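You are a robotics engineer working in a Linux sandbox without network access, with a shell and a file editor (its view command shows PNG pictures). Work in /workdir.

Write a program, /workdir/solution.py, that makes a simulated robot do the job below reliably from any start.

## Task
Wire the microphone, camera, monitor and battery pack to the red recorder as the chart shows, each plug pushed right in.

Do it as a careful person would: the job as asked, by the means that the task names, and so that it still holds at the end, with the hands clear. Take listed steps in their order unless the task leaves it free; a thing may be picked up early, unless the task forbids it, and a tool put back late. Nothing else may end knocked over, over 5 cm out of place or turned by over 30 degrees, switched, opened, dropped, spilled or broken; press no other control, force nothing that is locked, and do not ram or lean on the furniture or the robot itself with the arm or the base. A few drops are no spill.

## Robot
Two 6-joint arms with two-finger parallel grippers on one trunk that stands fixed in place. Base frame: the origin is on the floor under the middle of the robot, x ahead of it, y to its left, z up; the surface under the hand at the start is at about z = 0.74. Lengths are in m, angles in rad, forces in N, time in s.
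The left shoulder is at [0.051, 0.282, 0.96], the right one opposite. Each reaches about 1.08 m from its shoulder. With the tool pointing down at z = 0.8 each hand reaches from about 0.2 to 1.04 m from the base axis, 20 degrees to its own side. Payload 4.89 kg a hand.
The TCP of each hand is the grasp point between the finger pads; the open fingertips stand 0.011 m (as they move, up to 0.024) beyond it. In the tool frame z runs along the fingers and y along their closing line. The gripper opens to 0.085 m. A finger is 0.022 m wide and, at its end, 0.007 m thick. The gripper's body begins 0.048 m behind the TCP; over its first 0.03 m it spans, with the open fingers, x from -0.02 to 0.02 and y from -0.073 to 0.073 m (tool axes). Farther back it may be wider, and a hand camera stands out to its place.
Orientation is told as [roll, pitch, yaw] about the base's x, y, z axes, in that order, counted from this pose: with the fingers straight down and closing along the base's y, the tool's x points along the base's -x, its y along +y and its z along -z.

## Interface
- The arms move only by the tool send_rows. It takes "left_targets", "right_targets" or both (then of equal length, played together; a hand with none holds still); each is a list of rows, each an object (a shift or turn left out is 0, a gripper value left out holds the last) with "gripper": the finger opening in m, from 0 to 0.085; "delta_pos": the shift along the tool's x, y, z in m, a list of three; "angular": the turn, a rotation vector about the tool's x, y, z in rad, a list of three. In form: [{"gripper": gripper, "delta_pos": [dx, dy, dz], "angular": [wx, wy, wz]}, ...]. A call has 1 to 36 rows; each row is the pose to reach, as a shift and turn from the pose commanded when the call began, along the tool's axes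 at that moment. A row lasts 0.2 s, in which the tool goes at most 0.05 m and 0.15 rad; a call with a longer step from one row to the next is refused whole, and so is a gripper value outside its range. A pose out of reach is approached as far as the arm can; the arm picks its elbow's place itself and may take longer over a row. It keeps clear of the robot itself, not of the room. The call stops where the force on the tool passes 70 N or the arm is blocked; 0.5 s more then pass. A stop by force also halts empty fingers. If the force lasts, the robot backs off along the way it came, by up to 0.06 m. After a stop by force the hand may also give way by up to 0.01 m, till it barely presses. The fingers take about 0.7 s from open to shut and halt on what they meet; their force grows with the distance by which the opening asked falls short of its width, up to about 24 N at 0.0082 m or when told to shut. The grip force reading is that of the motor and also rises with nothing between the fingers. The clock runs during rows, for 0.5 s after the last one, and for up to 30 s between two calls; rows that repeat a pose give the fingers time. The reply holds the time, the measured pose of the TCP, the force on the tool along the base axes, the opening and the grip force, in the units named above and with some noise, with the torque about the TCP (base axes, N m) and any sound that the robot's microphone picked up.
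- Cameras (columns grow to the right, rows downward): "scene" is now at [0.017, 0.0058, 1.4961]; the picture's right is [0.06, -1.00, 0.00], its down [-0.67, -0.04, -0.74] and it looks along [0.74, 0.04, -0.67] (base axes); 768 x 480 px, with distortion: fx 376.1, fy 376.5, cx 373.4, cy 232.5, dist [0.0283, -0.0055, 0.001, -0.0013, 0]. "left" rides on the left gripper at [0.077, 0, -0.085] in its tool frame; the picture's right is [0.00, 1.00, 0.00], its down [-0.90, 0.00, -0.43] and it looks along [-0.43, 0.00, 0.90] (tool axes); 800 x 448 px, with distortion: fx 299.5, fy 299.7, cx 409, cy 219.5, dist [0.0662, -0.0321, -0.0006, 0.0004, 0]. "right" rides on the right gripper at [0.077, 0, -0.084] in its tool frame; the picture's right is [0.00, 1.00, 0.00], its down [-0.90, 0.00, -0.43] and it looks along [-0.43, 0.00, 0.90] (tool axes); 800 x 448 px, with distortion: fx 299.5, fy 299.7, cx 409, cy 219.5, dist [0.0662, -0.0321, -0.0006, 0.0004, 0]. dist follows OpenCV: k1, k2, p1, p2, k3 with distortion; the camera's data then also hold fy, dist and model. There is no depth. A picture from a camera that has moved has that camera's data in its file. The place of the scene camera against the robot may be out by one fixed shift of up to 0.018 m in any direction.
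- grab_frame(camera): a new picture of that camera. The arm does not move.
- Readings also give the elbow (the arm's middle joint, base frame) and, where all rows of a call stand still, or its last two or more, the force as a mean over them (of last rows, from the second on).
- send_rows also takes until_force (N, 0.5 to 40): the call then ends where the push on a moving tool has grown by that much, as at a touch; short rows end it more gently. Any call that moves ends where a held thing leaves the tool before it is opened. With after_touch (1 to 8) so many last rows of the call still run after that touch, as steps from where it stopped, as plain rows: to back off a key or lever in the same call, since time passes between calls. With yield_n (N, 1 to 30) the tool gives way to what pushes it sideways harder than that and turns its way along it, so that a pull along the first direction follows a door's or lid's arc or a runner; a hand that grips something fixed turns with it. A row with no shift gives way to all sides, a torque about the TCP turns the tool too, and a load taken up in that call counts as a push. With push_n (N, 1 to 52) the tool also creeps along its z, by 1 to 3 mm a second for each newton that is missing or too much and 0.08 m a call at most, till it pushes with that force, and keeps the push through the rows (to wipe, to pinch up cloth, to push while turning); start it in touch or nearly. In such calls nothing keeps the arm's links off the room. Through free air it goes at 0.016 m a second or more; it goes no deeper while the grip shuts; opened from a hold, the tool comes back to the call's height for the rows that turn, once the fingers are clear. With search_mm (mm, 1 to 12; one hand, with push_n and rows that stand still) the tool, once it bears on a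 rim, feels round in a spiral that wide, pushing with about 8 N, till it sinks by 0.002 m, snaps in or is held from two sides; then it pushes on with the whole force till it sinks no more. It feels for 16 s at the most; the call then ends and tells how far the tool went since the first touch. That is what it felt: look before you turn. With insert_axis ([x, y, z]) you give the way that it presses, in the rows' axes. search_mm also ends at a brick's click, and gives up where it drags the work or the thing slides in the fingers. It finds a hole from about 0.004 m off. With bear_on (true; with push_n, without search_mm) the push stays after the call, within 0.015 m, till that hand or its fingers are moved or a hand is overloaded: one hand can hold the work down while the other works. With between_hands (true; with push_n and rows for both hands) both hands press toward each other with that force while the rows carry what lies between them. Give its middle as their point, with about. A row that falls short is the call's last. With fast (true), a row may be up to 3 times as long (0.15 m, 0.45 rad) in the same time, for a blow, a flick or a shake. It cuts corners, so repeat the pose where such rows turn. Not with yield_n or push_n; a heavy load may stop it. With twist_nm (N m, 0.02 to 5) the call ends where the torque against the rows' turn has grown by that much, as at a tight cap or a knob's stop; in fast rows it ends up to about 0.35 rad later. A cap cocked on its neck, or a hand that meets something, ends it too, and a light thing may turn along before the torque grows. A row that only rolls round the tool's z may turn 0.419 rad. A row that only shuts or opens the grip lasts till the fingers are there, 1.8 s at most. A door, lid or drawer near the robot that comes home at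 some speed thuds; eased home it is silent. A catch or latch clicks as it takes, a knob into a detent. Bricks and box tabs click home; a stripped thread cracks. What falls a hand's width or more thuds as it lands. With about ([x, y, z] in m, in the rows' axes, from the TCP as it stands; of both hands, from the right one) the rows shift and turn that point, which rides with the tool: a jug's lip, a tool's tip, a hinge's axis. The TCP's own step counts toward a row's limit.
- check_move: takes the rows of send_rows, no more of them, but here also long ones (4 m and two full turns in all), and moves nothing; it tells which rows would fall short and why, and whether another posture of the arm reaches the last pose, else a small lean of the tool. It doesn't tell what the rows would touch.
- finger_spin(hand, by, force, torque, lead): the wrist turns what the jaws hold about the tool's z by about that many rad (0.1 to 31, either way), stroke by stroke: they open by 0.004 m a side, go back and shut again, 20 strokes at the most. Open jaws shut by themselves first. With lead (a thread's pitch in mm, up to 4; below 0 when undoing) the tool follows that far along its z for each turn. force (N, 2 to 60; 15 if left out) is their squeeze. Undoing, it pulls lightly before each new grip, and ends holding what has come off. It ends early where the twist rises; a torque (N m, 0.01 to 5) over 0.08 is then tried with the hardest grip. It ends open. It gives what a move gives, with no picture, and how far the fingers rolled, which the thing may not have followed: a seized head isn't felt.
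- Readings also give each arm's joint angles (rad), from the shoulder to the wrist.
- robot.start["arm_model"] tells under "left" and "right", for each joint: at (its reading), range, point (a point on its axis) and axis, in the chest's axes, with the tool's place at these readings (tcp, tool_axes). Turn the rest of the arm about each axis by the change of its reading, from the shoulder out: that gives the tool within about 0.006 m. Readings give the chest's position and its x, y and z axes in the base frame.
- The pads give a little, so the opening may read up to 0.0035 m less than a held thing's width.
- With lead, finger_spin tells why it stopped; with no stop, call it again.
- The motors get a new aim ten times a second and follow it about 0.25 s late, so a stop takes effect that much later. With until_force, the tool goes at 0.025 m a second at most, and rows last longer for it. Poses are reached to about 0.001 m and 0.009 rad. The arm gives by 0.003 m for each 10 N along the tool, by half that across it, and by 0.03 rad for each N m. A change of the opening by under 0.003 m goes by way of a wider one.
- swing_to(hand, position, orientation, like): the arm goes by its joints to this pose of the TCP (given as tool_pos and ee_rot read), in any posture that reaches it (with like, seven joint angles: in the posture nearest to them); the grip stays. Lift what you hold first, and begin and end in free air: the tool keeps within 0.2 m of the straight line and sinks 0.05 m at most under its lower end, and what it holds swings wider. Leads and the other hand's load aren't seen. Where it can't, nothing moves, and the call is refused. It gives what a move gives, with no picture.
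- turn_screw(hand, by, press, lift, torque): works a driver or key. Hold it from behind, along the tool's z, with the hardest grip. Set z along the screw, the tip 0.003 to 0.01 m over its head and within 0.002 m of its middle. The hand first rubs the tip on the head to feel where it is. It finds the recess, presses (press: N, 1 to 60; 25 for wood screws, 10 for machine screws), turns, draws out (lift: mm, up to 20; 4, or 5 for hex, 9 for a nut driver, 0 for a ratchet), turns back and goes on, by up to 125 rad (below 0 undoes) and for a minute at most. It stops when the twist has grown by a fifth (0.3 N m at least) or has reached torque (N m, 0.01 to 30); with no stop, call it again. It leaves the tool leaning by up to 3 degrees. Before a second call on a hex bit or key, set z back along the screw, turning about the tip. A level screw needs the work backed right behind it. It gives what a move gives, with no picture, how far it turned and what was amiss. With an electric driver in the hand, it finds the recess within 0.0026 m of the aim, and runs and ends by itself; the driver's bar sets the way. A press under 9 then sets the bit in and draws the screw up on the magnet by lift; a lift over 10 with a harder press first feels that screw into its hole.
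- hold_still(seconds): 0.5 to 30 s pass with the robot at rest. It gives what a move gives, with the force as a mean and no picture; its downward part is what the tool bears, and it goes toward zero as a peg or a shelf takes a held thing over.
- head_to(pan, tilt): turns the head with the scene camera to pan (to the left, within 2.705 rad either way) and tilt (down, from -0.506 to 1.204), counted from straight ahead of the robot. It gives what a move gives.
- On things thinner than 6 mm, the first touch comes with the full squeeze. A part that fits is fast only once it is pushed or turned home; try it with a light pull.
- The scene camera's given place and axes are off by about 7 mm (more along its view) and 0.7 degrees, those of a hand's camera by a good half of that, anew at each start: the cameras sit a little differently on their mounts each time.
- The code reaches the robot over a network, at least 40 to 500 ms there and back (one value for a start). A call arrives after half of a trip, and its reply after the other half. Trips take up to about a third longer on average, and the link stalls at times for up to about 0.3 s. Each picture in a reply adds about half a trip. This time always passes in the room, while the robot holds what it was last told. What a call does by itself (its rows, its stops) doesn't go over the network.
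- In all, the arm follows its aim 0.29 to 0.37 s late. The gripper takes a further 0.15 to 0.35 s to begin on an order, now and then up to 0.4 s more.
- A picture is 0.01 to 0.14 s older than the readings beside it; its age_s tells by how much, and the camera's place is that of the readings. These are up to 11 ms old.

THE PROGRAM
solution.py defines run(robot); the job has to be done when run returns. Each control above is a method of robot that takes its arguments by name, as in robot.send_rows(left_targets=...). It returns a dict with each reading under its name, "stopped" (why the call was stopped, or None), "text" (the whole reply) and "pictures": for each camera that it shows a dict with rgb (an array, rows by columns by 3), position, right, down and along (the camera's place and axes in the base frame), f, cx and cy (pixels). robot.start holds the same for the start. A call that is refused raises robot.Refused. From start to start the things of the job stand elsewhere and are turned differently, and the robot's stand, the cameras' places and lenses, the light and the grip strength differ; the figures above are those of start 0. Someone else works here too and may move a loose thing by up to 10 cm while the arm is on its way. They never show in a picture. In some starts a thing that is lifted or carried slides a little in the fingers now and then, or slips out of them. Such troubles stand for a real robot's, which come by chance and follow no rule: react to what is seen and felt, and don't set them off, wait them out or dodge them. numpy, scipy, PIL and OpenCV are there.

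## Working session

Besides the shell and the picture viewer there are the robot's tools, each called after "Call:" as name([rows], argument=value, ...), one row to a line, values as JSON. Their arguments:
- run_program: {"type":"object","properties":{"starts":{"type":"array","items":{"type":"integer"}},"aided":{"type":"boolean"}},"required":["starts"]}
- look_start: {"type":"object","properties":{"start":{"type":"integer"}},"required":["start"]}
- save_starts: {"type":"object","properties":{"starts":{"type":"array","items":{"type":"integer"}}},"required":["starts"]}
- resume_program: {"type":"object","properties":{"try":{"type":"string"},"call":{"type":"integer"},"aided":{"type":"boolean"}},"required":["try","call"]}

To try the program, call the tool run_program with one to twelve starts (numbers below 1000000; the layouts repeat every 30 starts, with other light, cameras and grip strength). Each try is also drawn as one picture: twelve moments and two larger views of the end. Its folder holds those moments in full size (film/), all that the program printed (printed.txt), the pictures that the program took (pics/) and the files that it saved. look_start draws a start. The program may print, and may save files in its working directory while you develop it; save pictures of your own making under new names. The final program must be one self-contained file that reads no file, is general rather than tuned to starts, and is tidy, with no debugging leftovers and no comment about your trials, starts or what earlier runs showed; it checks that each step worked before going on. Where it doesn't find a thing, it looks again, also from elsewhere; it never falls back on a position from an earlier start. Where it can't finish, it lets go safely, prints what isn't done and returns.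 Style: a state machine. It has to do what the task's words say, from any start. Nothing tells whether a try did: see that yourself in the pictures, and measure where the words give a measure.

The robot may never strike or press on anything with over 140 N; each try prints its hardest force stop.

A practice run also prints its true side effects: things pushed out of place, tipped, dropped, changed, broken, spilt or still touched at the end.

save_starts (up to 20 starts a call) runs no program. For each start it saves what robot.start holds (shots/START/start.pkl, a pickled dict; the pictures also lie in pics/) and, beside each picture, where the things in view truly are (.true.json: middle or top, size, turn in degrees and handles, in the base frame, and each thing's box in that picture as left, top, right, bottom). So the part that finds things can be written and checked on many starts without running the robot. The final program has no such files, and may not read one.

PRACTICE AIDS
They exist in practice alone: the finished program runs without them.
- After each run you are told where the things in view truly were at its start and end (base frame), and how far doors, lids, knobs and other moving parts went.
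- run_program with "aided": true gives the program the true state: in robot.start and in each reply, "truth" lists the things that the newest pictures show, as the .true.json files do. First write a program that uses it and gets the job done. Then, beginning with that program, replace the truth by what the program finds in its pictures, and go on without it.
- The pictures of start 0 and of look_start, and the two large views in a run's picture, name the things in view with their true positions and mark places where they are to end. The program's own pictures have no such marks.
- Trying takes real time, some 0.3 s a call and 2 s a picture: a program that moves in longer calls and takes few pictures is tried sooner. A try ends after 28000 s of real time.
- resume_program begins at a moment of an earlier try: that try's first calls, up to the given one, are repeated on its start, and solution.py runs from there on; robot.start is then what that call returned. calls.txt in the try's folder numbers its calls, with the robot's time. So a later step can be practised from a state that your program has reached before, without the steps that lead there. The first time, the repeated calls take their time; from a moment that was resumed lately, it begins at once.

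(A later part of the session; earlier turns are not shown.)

Call:
run_program(starts=[193,134,196,182,189,197,201,206], aided=true)

```text
start 193: the program ran to its end; ended at 115 s after 64 calls; force stops 0; side effects: red lead b is still touched; picture: runs/030_start193/film.png
truly, at the start (base frame, m): red lead middle [1.046, -0.013, 0.744]; red plug middle [1.038, 0.247, 0.746], turned 2.0 degrees; red plug middle [1.056, -0.272, 0.746], turned 0.0 degrees; blue lead middle [0.874, -0.011, 0.743]; blue plug middle [0.85, 0.21, 0.746], turned 6.0 degrees; blue plug middle [0.898, -0.233, 0.746], turned 6.0 degrees; white lead middle [0.947, 0.033, 0.743]; white plug middle [0.94, 0.261, 0.746], turned 2.0 degrees; white plug middle [0.953, -0.195, 0.746], turned 2.0 degrees; yellow lead middle [0.99, -0.015, 0.743]; yellow plug middle [0.99, 0.242, 0.746], turned 0.0 degrees; yellow plug middle [0.99, -0.272, 0.746], turned 0.0 degrees; camera middle [0.76, 0.21, 0.781], turned -91.0 degrees; battery pack middle [0.795, -0.27, 0.771], turned -108.0 degrees; microphone middle [0.864, 0.361, 0.82], turned -72.0 degrees; monitor middle [0.844, -0.468, 0.795], turned -86.0 degrees
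truly, at the end (base frame, m): red lead middle [1.016, -0.403, 0.96]; red plug middle [1.0, -0.254, 0.758], turned -1.0 degrees; red plug middle [1.028, -0.515, 1.175], turned -12.0 degrees; blue lead middle [0.874, -0.011, 0.743]; blue plug middle [0.85, 0.21, 0.746], turned 6.0 degrees; blue plug middle [0.898, -0.233, 0.746], turned 6.0 degrees; white lead middle [0.947, 0.033, 0.743]; white plug middle [0.94, 0.261, 0.746], turned 2.0 degrees; white plug middle [0.953, -0.195, 0.746], turned 2.0 degrees; yellow lead middle [0.99, -0.015, 0.743]; yellow plug middle [0.99, -0.273, 0.746], turned 0.0 degrees; microphone middle [0.864, 0.361, 0.82], turned -72.0 degrees; camera middle [0.76, 0.21, 0.781], turned -91.0 degrees; wiring chart middle [1.091, -0.24, 0.985], turned -82.0 degrees; recorder middle [0.787, -0.047, 0.767], turned -82.0 degrees; white spacer middle [0.88, 0.48, 0.757], turned -90.0 degrees
right [-67. 210.] cost 16 pitch 90 roll 24
258/11:4/10 283/17:8/11 308/22:9/13 333/28:9/11 356/32:10/12 385/40:1/1   | [(' plug', [-123, -14, 6]), (' plug', [387, 20, 39]), ('chart', [80, 102, 133], -89.0)]
403/55:1/1 428/68:2/1 450/85:1/0 466/111:2/1 477/137:3/1 488/166:2/1   | [(' plug', [52, -37, 6]), (' plug', [491, 8, 166]), ('chart', [211, 79, 151], -85.0)]
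492/198:2/0 495/230:1/1 498/262:2/1 501/295:1/1 500/324:2/0 500/352:2/1   | [(' plug', [179, -48, 8]), (' plug', [503, -8, 353]), ('chart', [227, 57, 226], -85.0)]
501/382:1/0 500/408:2/0 499/435:2/0 w 0.0136
  | [(' plug', [241, -48, 18]), (' plug', [502, -22, 435]), ('chart', [227, 43, 245], -82.0)]
plugged 0 setbacks 0 calls 60 [] real 345s cpu 18s

start 134: the program ran to its end; ended at 73 s after 42 calls; force stops 1, the hardest at 315 N; side effects: none; picture: runs/030_start134/film.png
truly, at the start (base frame, m): red lead middle [0.943, -0.115, 0.744]; red plug middle [0.934, 0.144, 0.746], turned 2.0 degrees; red plug middle [0.954, -0.374, 0.749], turned 0.0 degrees; blue lead middle [0.82, -0.125, 0.743]; blue plug middle [0.82, 0.097, 0.746], turned 0.0 degrees; blue plug middle [0.82, -0.347, 0.746], turned 0.0 degrees; white lead middle [0.855, -0.105, 0.743]; white plug middle [0.855, 0.123, 0.746], turned 0.0 degrees; white plug middle [0.855, -0.333, 0.746], turned 0.0 degrees; yellow lead middle [0.89, -0.098, 0.743]; yellow plug middle [0.891, 0.16, 0.746], turned 0.0 degrees; yellow plug middle [0.889, -0.355, 0.746], turned 0.0 degrees; battery pack middle [0.692, -0.329, 0.771], turned -88.0 degrees; recorder middle [0.73, -0.114, 0.767], turned -90.0 degrees
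truly, at the end (base frame, m): red lead middle [0.972, -0.31, 0.745]; red plug middle [0.942, -0.074, 0.746], turned 3.0 degrees; blue lead middle [0.82, -0.125, 0.743]; blue plug middle [0.82, 0.097, 0.746], turned 0.0 degrees; blue plug middle [0.82, -0.347, 0.746], turned 0.0 degrees; white lead middle [0.855, -0.105, 0.743]; white plug middle [0.855, 0.123, 0.746], turned 0.0 degrees; white plug middle [0.855, -0.333, 0.746], turned 0.0 degrees; yellow lead middle [0.89, -0.098, 0.743]; yellow plug middle [0.891, 0.16, 0.746], turned 0.0 degrees; yellow plug middle [0.889, -0.355, 0.746], turned 0.0 degrees; monitor middle [0.881, -0.508, 0.795], turned -97.0 degrees; wiring chart middle [1.054, -0.198, 0.873], turned -90.0 degrees; recorder middle [0.73, -0.114, 0.767], turned -90.0 degrees; battery pack middle [0.692, -0.329, 0.771], turned -88.0 degrees; camera middle [0.715, 0.155, 0.781], turned -126.0 degrees
right [-94. 210.] cost 17 pitch 80 roll 6
262/8:4/11 283/12:9/13 309/18:9/13 334/28:10/12 358/37:10/12 380/43:11/11   | [(' plug', [-116, -20, 6]), (' plug', [377, 19, 46]), ('chart', [53, 108, 134], -90.0)]
336/34:2/1! w 0.0003
  | [(' plug', [-40, -4, 6]), (' plug', [257, 156, 9]), ('chart', [84, 108, 133], -90.0)]
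plugged 0 setbacks 0 calls 40 ['thud'] real 225s cpu 17s

start 196: the program ran to its end; ended at 109 s after 57 calls; force stops 0; side effects: red lead b is still touched; filming chart is still touched; picture: runs/030_start196/film.png
truly, at the start (base frame, m): red lead middle [0.958, -0.021, 0.745]; red plug middle [0.938, 0.237, 0.746], turned 4.0 degrees; red plug middle [0.979, -0.278, 0.746], turned 5.0 degrees; blue lead middle [0.798, 0.002, 0.743]; blue plug middle [0.782, 0.224, 0.746], turned 4.0 degrees; blue plug middle [0.814, -0.22, 0.746], turned 4.0 degrees; white lead middle [0.84, -0.011, 0.743]; white plug middle [0.829, 0.217, 0.746], turned 3.0 degrees; white plug middle [0.85, -0.238, 0.746], turned 3.0 degrees; yellow lead middle [0.89, -0.015, 0.743]; yellow plug middle [0.89, 0.242, 0.746], turned 0.0 degrees; yellow plug middle [0.89, -0.272, 0.746], turned 0.0 degrees; camera middle [0.677, 0.193, 0.781], turned -104.0 degrees; microphone middle [0.804, 0.353, 0.82], turned -93.0 degrees; battery pack middle [0.711, -0.233, 0.771], turned -69.0 degrees; thumb nut middle [0.715, 0.48, 0.753], turned -90.0 degrees
truly, at the end (base frame, m): red lead middle [0.934, -0.439, 1.0]; red plug middle [0.948, -0.412, 0.766], turned -108.0 degrees; red plug middle [0.925, -0.514, 1.176], turned -5.0 degrees; blue lead middle [0.798, 0.002, 0.743]; blue plug middle [0.814, -0.22, 0.746], turned 4.0 degrees; white lead middle [0.84, -0.011, 0.743]; white plug middle [0.829, 0.217, 0.746], turned 3.0 degrees; white plug middle [0.85, -0.238, 0.746], turned 3.0 degrees; yellow lead middle [0.889, -0.015, 0.743]; yellow plug middle [0.89, 0.243, 0.746], turned 0.0 degrees; yellow plug middle [0.89, -0.273, 0.746], turned 0.0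 degrees; wiring chart middle [1.052, -0.154, 0.873], turned -90.0 degrees; recorder middle [0.686, -0.033, 0.767], turned -79.0 degrees; camera middle [0.677, 0.193, 0.781], turned -104.0 degrees; microphone middle [0.804, 0.353, 0.82], turned -93.0 degrees; battery pack middle [0.711, -0.233, 0.771], turned -69.0 degrees
right [ -6. 210.] cost 21 pitch 80 roll 6
264/10:3/11 284/17:12/13 310/23:9/10 332/31:11/11 357/40:11/13 382/37:6/11   | [(' plug', [81, -44, 6]), (' plug', [383, 19, 39]), ('chart', [118, 107, 133], -90.0)]
402/52:10/13 431/68:1/15 450/80:1/14 464/107:0/13 476/133:0/14 490/161:0/12   | [(' plug', [177, -49, 6]), (' plug', [491, 10, 163]), ('chart', [141, 106, 133], -90.0)]
493/192:1/14 495/225:1/13 498/259:1/11 500/292:0/14 500/320:1/13 500/349:1/14   | [(' plug', [253, -33, 11]), (' plug', [501, -9, 351]), ('chart', [140, 106, 133], -90.0)]
500/376:1/13 499/406:1/12 500/435:1/14 w 0.0134
  | [(' plug', [398, 2, 26]), (' plug', [500, -21, 436]), ('chart', [140, 105, 133], -90.0)]
plugged 0 setbacks 0 calls 53 [] real 346s cpu 17s

start 182: the program ran to its end; ended at 96 s after 55 calls; force stops 1, the hardest at 70 N; side effects: red lead a is still touched; picture: runs/030_start182/film.png
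truly, at the start (base frame, m): red lead middle [0.969, -0.114, 0.745]; red plug middle [0.942, 0.143, 0.746], turned -1.0 degrees; red plug middle [0.993, -0.373, 0.746], turned 5.0 degrees; blue lead middle [0.814, -0.131, 0.743]; blue plug middle [0.817, 0.092, 0.746], turned -1.0 degrees; blue plug middle [0.81, -0.353, 0.746], turned -1.0 degrees; white lead middle [0.855, -0.105, 0.743]; white plug middle [0.855, 0.123, 0.746], turned 0.0 degrees; white plug middle [0.855, -0.333, 0.746], turned 0.0 degrees; yellow lead middle [0.887, -0.13, 0.743]; yellow plug middle [0.889, 0.128, 0.746], turned 0.0 degrees; yellow plug middle [0.887, -0.387, 0.746], turned 0.0 degrees; camera middle [0.706, 0.127, 0.781], turned -115.0 degrees; microphone middle [0.86, 0.257, 0.82], turned -98.0 degrees; thumb nut middle [0.715, 0.38, 0.753], turned -90.0 degrees; battery pack middle [0.727, -0.373, 0.771], turned -85.0 degrees
truly, at the end (base frame, m): red lead middle [0.942, 0.267, 0.95]; red plug middle [0.923, 0.405, 1.152], turned 9.0 degrees; red plug middle [0.97, 0.11, 0.752], turned -178.0 degrees; blue lead middle [0.814, -0.131, 0.743]; blue plug middle [0.817, 0.092, 0.746], turned -1.0 degrees; blue plug middle [0.81, -0.353, 0.746], turned -1.0 degrees; white lead middle [0.855, -0.105, 0.743]; white plug middle [0.855, 0.123, 0.746], turned 0.0 degrees; white plug middle [0.855, -0.333, 0.746], turned 0.0 degrees; yellow lead middle [0.887, -0.13, 0.743]; yellow plug middle [0.889, 0.128, 0.746], turned 0.0 degrees; yellow plug middle [0.887, -0.387, 0.746], turned 0.0 degrees; recorder middle [0.736, -0.125, 0.767], turned -87.0 degrees; wiring chart middle [1.021, 0.192, 0.984], turned -77.0 degrees; battery pack middle [0.727, -0.373, 0.771], turned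 -85.0 degrees; camera middle [0.706, 0.127, 0.781], turned -115.0 degrees
left [156. 210.] cost 7 pitch 90 roll -6
261/8:3/12 277/14:10/12 300/18:11/11 330/34:9/14 336/37:1/2! 371/68:4/5   | [(' plug', [-370, 18, 72]), (' plug', [144, 46, 9]), ('chart', [-74, 107, 138], -90.0)]
385/90:6/9 400/111:8/12 406/139:3/6 410/166:5/8 415/198:1/1 421/226:2/0   | [(' plug', [-420, 8, 230]), (' plug', [23, 51, 9]), ('chart', [-167, 80, 177], -83.0)]
430/254:2/1 441/280:3/0 449/308:1/1 460/337:2/1 480/359:2/1 500/384:2/1   | [(' plug', [-500, -15, 387]), (' plug', [-170, 18, 12]), ('chart', [-270, 65, 239], -80.0)]
521/408:3/0 w 0.0128
  | [(' plug', [-521, -21, 412]), (' plug', [-226, 24, 12]), ('chart', [-307, 76, 244], -77.0)]
plugged 0 setbacks 0 calls 51 [] real 324s cpu 17s

start 189: the program ran to its end; ended at 116 s after 54 calls; force stops 1, the hardest at 70 N; side effects: red lead a is still touched; picture: runs/030_start189/film.png
truly, at the start (base frame, m): red lead middle [0.959, -0.006, 0.746]; red plug middle [0.941, 0.254, 0.746], turned 4.0 degrees; red plug middle [0.974, -0.266, 0.747], turned 4.0 degrees; blue lead middle [0.82, 0.034, 0.743]; blue plug middle [0.822, 0.256, 0.746], turned 0.0 degrees; blue plug middle [0.818, -0.189, 0.746], turned -1.0 degrees; white lead middle [0.855, -0.005, 0.743]; white plug middle [0.855, 0.223, 0.746], turned 0.0 degrees; white plug middle [0.855, -0.233, 0.746], turned 0.0 degrees; yellow lead middle [0.89, -0.015, 0.743]; yellow plug middle [0.89, 0.242, 0.746], turned 0.0 degrees; yellow plug middle [0.89, -0.272, 0.746], turned 0.0 degrees; camera middle [0.679, 0.236, 0.781], turned -112.0 degrees; battery pack middle [0.682, -0.198, 0.771], turned -98.0 degrees; monitor middle [0.877,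 -0.387, 0.795], turned -81.0 degrees; thumb nut middle [0.715, 0.48, 0.753], turned -90.0 degrees
truly, at the end (base frame, m): red lead middle [0.932, 0.329, 1.011]; red plug middle [0.911, 0.519, 1.148], turned 1.0 degrees; blue lead middle [0.82, 0.034, 0.743]; blue plug middle [0.822, 0.256, 0.746], turned 0.0 degrees; blue plug middle [0.818, -0.189, 0.746], turned -1.0 degrees; white lead middle [0.855, -0.005, 0.743]; white plug middle [0.855, 0.223, 0.746], turned 0.0 degrees; white plug middle [0.855, -0.233, 0.746], turned 0.0 degrees; yellow lead middle [0.889, -0.015, 0.743]; yellow plug middle [0.887, 0.243, 0.746], turned 1.0 degrees; yellow plug middle [0.89, -0.272, 0.746], turned 0.0 degrees; recorder middle [0.727, -0.023, 0.767], turned -96.0 degrees; battery pack middle [0.682, -0.198, 0.771], turned -98.0 degrees; wiring chart middle [0.954, 0.29, 1.021], turned -73.0 degrees; camera middle [0.679, 0.236, 0.781], turned -112.0 degrees; microphone middle [0.876, 0.4, 0.82], turned -55.0 degrees
left [210. 210.] cost 10 pitch 90 roll 0
257/5:7/12 279/13:7/11 299/15:9/11 330/33:9/12 359/50:10/13 376/66:3/7!   | [(' plug', [-380, 21, 69]), ('chart', [-65, 113, 133], -89.0)]
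384/80:7/6 400/104:11/9 405/136:8/11 409/166:9/16 413/194:14/23 420/226:16/25   | [(' plug', [-425, 8, 231]), ('chart', [-102, 88, 153], -81.0)]
435/257:3/2 441/280:1/1 449/306:4/0 460/333:7/1 480/361:6/1 499/383:7/1   | [(' plug', [-504, -14, 386]), ('chart', [-265, 19, 257], -74.0)]
520/404:8/1 w 0.0129
  | [(' plug', [-524, -22, 408]), ('chart', [-296, 20, 281], -73.0)]
plugged 0 setbacks 0 calls 50 [] real 339s cpu 16s

start 197: the program ran to its end; ended at 108 s after 61 calls; force stops 0; side effects: red lead a is still touched; picture: runs/030_start197/film.png
truly, at the start (base frame, m): red lead middle [1.017, -0.058, 0.746]; red plug middle [1.012, 0.203, 0.746], turned 1.0 degrees; red plug middle [1.02, -0.319, 0.746], turned 1.0 degrees; blue lead middle [0.87, -0.075, 0.743]; blue plug middle [0.87, 0.147, 0.746], turned 0.0 degrees; blue plug middle [0.87, -0.297, 0.746], turned 0.0 degrees; white lead middle [0.905, -0.055, 0.743]; white plug middle [0.905, 0.173, 0.746], turned 0.0 degrees; white plug middle [0.905, -0.283, 0.746], turned 0.0 degrees; yellow lead middle [0.94, -0.065, 0.743]; yellow plug middle [0.94, 0.192, 0.746], turned 0.0 degrees; yellow plug middle [0.94, -0.322, 0.746], turned 0.0 degrees; battery pack middle [0.727, -0.31, 0.771], turned -114.0 degrees; camera middle [0.768, 0.24, 0.781], turned -100.0 degrees; monitor middle [0.912, -0.438, 0.795], turned -75.0 degrees; recorder middle [0.772, -0.056, 0.767], turned -85.0 degrees
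truly, at the end (base frame, m): red lead middle [0.976, 0.304, 0.965]; red plug middle [0.975, 0.457, 1.15], turned 12.0 degrees; blue lead middle [0.87, -0.075, 0.743]; blue plug middle [0.87, 0.147, 0.746], turned 0.0 degrees; blue plug middle [0.87, -0.297, 0.746], turned 0.0 degrees; white lead middle [0.905, -0.055, 0.743]; white plug middle [0.905, 0.173, 0.746], turned 0.0 degrees; white plug middle [0.905, -0.283, 0.746], turned 0.0 degrees; yellow lead middle [0.94, -0.065, 0.743]; yellow plug middle [0.94, 0.192, 0.746], turned 0.0 degrees; yellow plug middle [0.94, -0.322, 0.746], turned 0.0 degrees; recorder middle [0.772, -0.056, 0.767], turned -85.0 degrees; monitor middle [0.912, -0.438, 0.795], turned -75.0 degrees; wiring chart middle [1.051, 0.192, 0.969], turned -84.0 degrees; battery pack middle [0.727, -0.31, 0.771], turned -114.0 degrees; leaflet middle [1.049, 0.665, 0.873], turned -90.0 degrees
left [210. 210.] cost 15 pitch 90 roll -18
269/10:4/12 296/21:9/12 330/36:9/12 338/39:4/12! 370/71:12/14 387/93:11/13   | [(' plug', [-388, 18, 94]), ('chart', [-119, 108, 143], -90.0)]
400/113:9/12 408/146:5/12 410/173:4/13 414/199:8/12 422/227:3/13 430/257:3/14   | [(' plug', [-431, 8, 257]), ('chart', [-119, 101, 187], -87.0)]
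440/283:2/1 450/309:1/1 460/340:2/1 481/363:1/0 500/385:1/1 521/410:2/2   | [(' plug', [-522, -21, 409]), ('chart', [-257, 56, 229], -84.0)]
w 0.0133
  | [(' plug', [-522, -21, 410]), ('chart', [-257, 56, 229], -84.0)]
plugged 0 setbacks 0 calls 57 [] real 321s cpu 17s

start 201: the program ran to its end; ended at 71 s after 36 calls; force stops 0; side effects: filming chart is still touched; picture: runs/030_start201/film.png
truly, at the start (base frame, m): red lead middle [0.964, -0.017, 0.746]; red plug middle [0.954, 0.243, 0.746], turned 1.0 degrees; red plug middle [0.971, -0.277, 0.748], turned 1.0 degrees; blue lead middle [0.818, -0.008, 0.743]; blue plug middle [0.82, 0.215, 0.746], turned -1.0 degrees; blue plug middle [0.815, -0.23, 0.746], turned -1.0 degrees; white lead middle [0.855, -0.005, 0.743]; white plug middle [0.855, 0.223, 0.746], turned 0.0 degrees; white plug middle [0.855, -0.233, 0.746], turned 0.0 degrees; yellow lead middle [0.892, -0.022, 0.743]; yellow plug middle [0.893, 0.235, 0.746], turned 0.0 degrees; yellow plug middle [0.893, -0.28, 0.746], turned 0.0 degrees; battery pack middle [0.673, -0.25, 0.771], turned -78.0 degrees; camera middle [0.708, 0.187, 0.781], turned -54.0 degrees; monitor middle [0.878, -0.402, 0.795], turned -111.0 degrees; microphone middle [0.815, 0.351, 0.82], turned -115.0 degrees
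truly, at the end (base frame, m): red lead middle [0.977, 0.034, 0.753]; red plug middle [0.972, 0.293, 0.747], turned -2.0 degrees; red plug middle [0.987, -0.222, 0.755], turned 2.0 degrees; blue lead middle [0.818, -0.008, 0.743]; blue plug middle [0.82, 0.215, 0.746], turned -1.0 degrees; blue plug middle [0.815, -0.23, 0.746], turned -1.0 degrees; white lead middle [0.855, -0.005, 0.743]; white plug middle [0.855, 0.223, 0.746], turned 0.0 degrees; white plug middle [0.855, -0.233, 0.746], turned 0.0 degrees; yellow lead middle [0.892, -0.022, 0.743]; yellow plug middle [0.893, 0.235, 0.746], turned 0.0 degrees; yellow plug middle [0.893, -0.28, 0.746], turned 0.0 degrees; wiring chart middle [1.055, 0.003, 0.874], turned -90.0 degrees; microphone middle [0.815, 0.351, 0.82], turned -115.0 degrees; recorder middle [0.716, -0.015, 0.767], turned -87.0 degrees; camera middle [0.708, 0.187, 0.781], turned -54.0 degrees
left [210. 210.] cost 3 pitch 90 roll 0
257/7:8/14 276/13:9/13 300/17:13/13 336/32:1/13! w 0.0
  | [(' plug', [-308, 27, 7]), ('chart', [-18, 110, 134], -90.0)]
plugged 0 setbacks 0 calls 35 [] real 221s cpu 17s

start 206: the program ran to its end; ended at 134 s after 64 calls; force stops 0; side effects: red lead a is still touched; picture: runs/030_start206/film.png
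truly, at the start (base frame, m): red lead middle [1.05, -0.01, 0.744]; red plug middle [1.05, 0.25, 0.747], turned 0.0 degrees; red plug middle [1.059, -0.269, 0.747], turned 11.0 degrees; blue lead middle [0.892, -0.12, 0.743]; blue plug middle [0.912, 0.101, 0.749], turned -8.0 degrees; blue plug middle [0.884, -0.343, 0.746], turned -2.0 degrees; white lead middle [0.881, -0.02, 0.743]; white plug middle [0.909, 0.206, 0.746], turned -8.0 degrees; white plug middle [0.852, -0.246, 0.746], turned -7.0 degrees; yellow lead middle [0.99, -0.015, 0.743]; yellow plug middle [0.99, 0.242, 0.746], turned 0.0 degrees; yellow plug middle [0.99, -0.272, 0.746], turned 0.0 degrees; battery pack middle [0.773, -0.212, 0.771], turned -92.0 degrees; camera middle [0.798, 0.191, 0.781], turned -58.0 degrees; recorder middle [0.798, -0.019, 0.767], turned -84.0 degrees; microphone middle [0.896, 0.353, 0.82], turned -98.0 degrees
truly, at the end (base frame, m): red lead middle [1.041, 0.376, 0.961]; red plug middle [1.027, 0.509, 1.151], turned 15.0 degrees; red plug middle [1.013, 0.216, 0.781], turned -37.0 degrees; blue lead middle [0.892, -0.12, 0.743]; blue plug middle [0.912, 0.101, 0.749], turned -8.0 degrees; blue plug middle [0.884, -0.343, 0.746], turned -2.0 degrees; white lead middle [0.881, -0.02, 0.743]; white plug middle [0.909, 0.206, 0.746], turned -8.0 degrees; yellow lead middle [0.99, -0.015, 0.743]; yellow plug middle [0.99, 0.242, 0.746], turned 0.0 degrees; recorder middle [0.798, -0.019, 0.767], turned -84.0 degrees; monitor middle [0.981, -0.389, 0.795], turned -78.0 degrees; battery pack middle [0.773, -0.212, 0.771], turned -92.0 degrees; wiring chart middle [1.116, 0.19, 0.957], turned -99.0 degrees; camera middle [0.798, 0.191, 0.781], turned -58.0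 degrees; leaflet middle [1.099, 0.715, 0.873], turned -90.0 degrees
left [210. 210.] cost 16 pitch 90 roll -24
263/13:4/14 279/17:11/9 299/24:11/13 332/38:7/12 358/52:10/12 374/69:11/12   | [(' plug', [-378, 19, 67]), (' plug', [134, -3, 6]), ('chart', [-47, 108, 133], -90.0)]
386/91:11/10 400/111:12/12 406/143:10/12 411/172:9/13 414/201:8/11 420/229:8/13   | [(' plug', [-423, 11, 226]), (' plug', [33, 1, 11]), ('chart', [-60, 108, 166], -90.0)]
428/257:7/13 441/283:8/13 451/315:8/14 464/343:2/1 478/366:2/0 500/388:2/1   | [(' plug', [-503, -12, 385]), (' plug', [-220, -32, 28]), ('chart', [-209, 75, 203], -98.0)]
521/413:2/0 w 0.0132
  | [(' plug', [-524, -21, 410]), (' plug', [-229, -34, 42]), ('chart', [-203, 69, 217], -99.0)]
plugged 0 setbacks 0 calls 60 [] real 355s cpu 16s
```

```bash
cd /workdir && ls runs/030_start182 runs/030_start182/film; python3 - <<'E'
import cv2,glob,numpy as np
ims=[]
for s in (182,197,206,193,189,134):
    f=sorted(glob.glob(f'runs/030_start{s}/s0*.jpg')+glob.glob(f'runs/030_start{s}/s[1-9]*.jpg'),key=lambda f:int(f.split('_')[-1][:-4]))[-1]
    im=cv2.imread(f); c=im[20:220,230:530] if s in (193,134) else im[20:220,150:450]
    if s in (193,134): c=im[20:220,350:650]
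    ims.append(cv2.resize(c,None,fx=2.5,fy=2.5,interpolation=cv2.INTER_CUBIC))
cv2.imwrite('view/a.png',np.vstack([np.hstack(ims[i:i+2]) for i in (0,2,4)]))
E
tail -12 runs/030_start134/log.txt | cut -c1-200
```

```text
runs/030_start182:
001_survey.pkl
002_choose.pkl
calls.txt
film
film.png
log.txt
pics
printed.txt
s2_38.jpg
s2_44.jpg
s2_50.jpg
s2_51.jpg
solution.py

runs/030_start182/film:
00_0s.png
01_13s.png
02_18s.png
03_42s.png
04_53s.png
05_60s.png
06_70s.png
07_75s.png
08_81s.png
09_93s.png
10_93s.png
11_96s.png
29 t49 r n1  p[ 952.6 -368.8  767.8] F[0.5 0.9 0.5] o1 T0.07 w0.0131   
30 t50 r n1  p[ 952.8 -368.6  769.8] F[ 0.5  0.8 -1.9] o1 T0.02 w0.0131   
31 t54 l n16  p[942.5 -33.6 830.7] F[ 0.2 -0.6 -0.8] o2 T0.05 w0.0002   
32 t56 l n2 until=6 p[957.1 -48.2 802.9] F[-1.2 -0.1  0. ] o1 T0.03 w0.0002  stopped in row 2 (left hand): the force on the tool changed by as much as was asked; the comman 
33 t59 l n8 push_=12 bear_=True p[958.9 -48.8 802.9] F[-11.   -2.4   6.5] o2 T0.09 w0.0002   
34 t62 r n2 until=16 p[ 953.7 -371.6  770.9] F[ 1.3  2.4 -2.3] o11 T0.08 w0.0129   
35 t64 r n1 until=16 p[ 958.9 -392.9  775.4] F[ 1.3  8.6 -1.5] o13 T0.09 w0.0129   
36 t65 r n2 until=16 p[ 965.4 -415.1  779.7] F[-0.8  9.  -1.1] o13 T0.19 w0.0129   
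37 t67 r n3 until=16 p[ 965.6 -435.9  788.4] F[-0.8  9.7 -1.5] o12 T0.25 w0.0129   
38 t69 r n5 until=16 p[ 965.5 -456.6  794.8] F[-1.1  9.7 -2. ] o12 T0.28 w0.0128   
39 t70 r n5 until=16 p[ 965.5 -475.7  798.4] F[-2.4 10.2 -2.2] o11 T0.33 w0.0128   
40 t73 r n6 until=16 p[ 966.9 -445.5  796.6] F[-0.1  0.4  1.6] o1 T0.01 w0.0003 THUD stopped in row 6 (right hand): the force on the tool passed its limit at 315 N (the readings ar 
```

View /workdir/runs/030_start182/film.png

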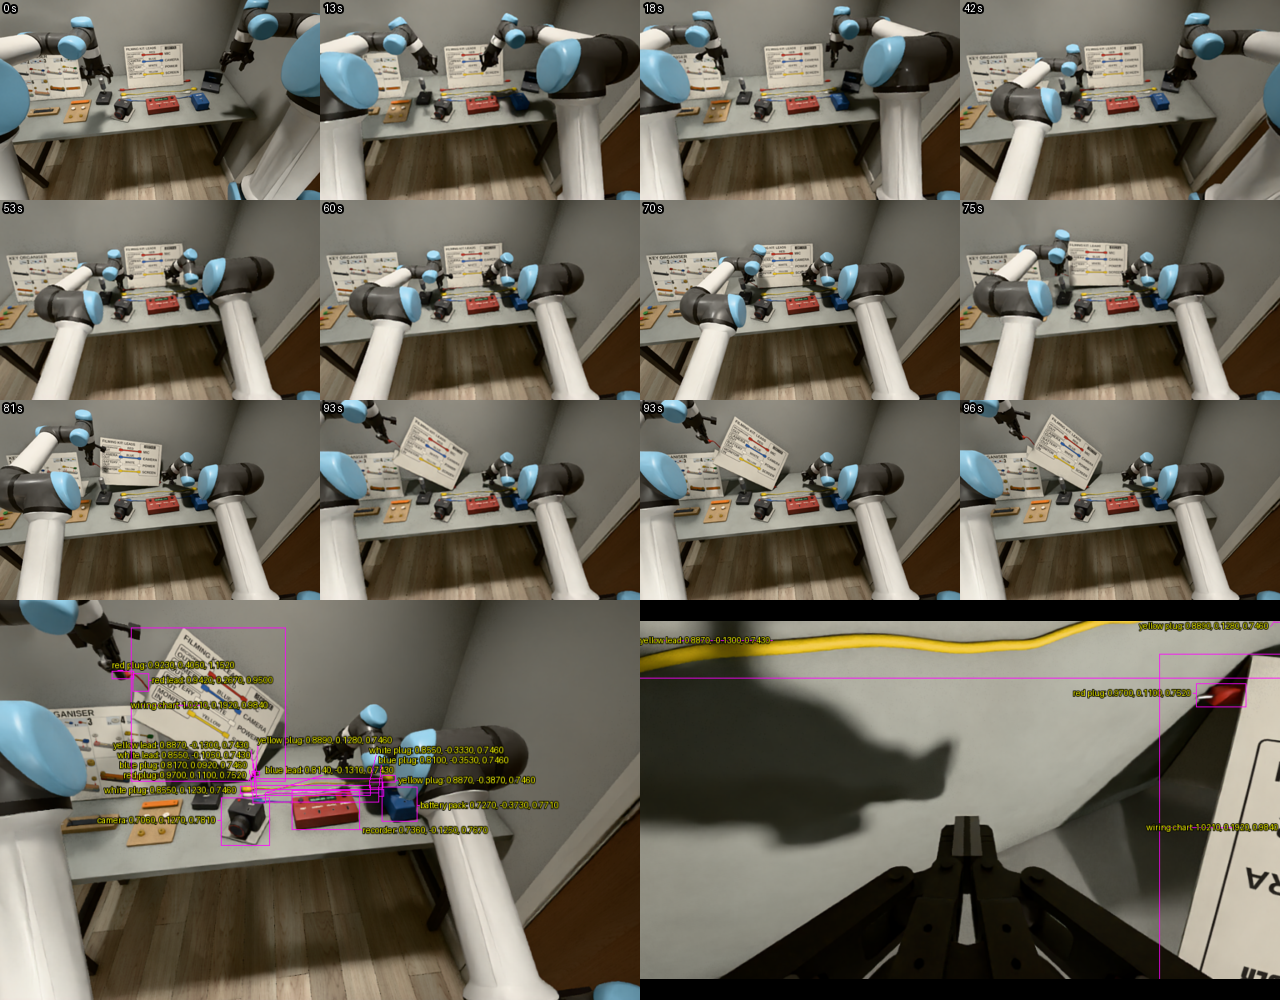

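```bash
cd /workdir && python3 - <<'E'
import cv2,glob,numpy as np
ims=[]
for s in (182,197,206,193,189,196):
    im=cv2.imread(f'runs/030_start{s}/film.png')[620:980,640:1280].astype(np.float32)/255
    ims.append((255*np.clip(im*1.3,0,1)**0.6).astype(np.uint8))
cv2.imwrite('view/b.png',np.vstack([np.hstack(ims[i:i+2]) for i in (0,2,4)]))
E
```

```text
(no output)
```

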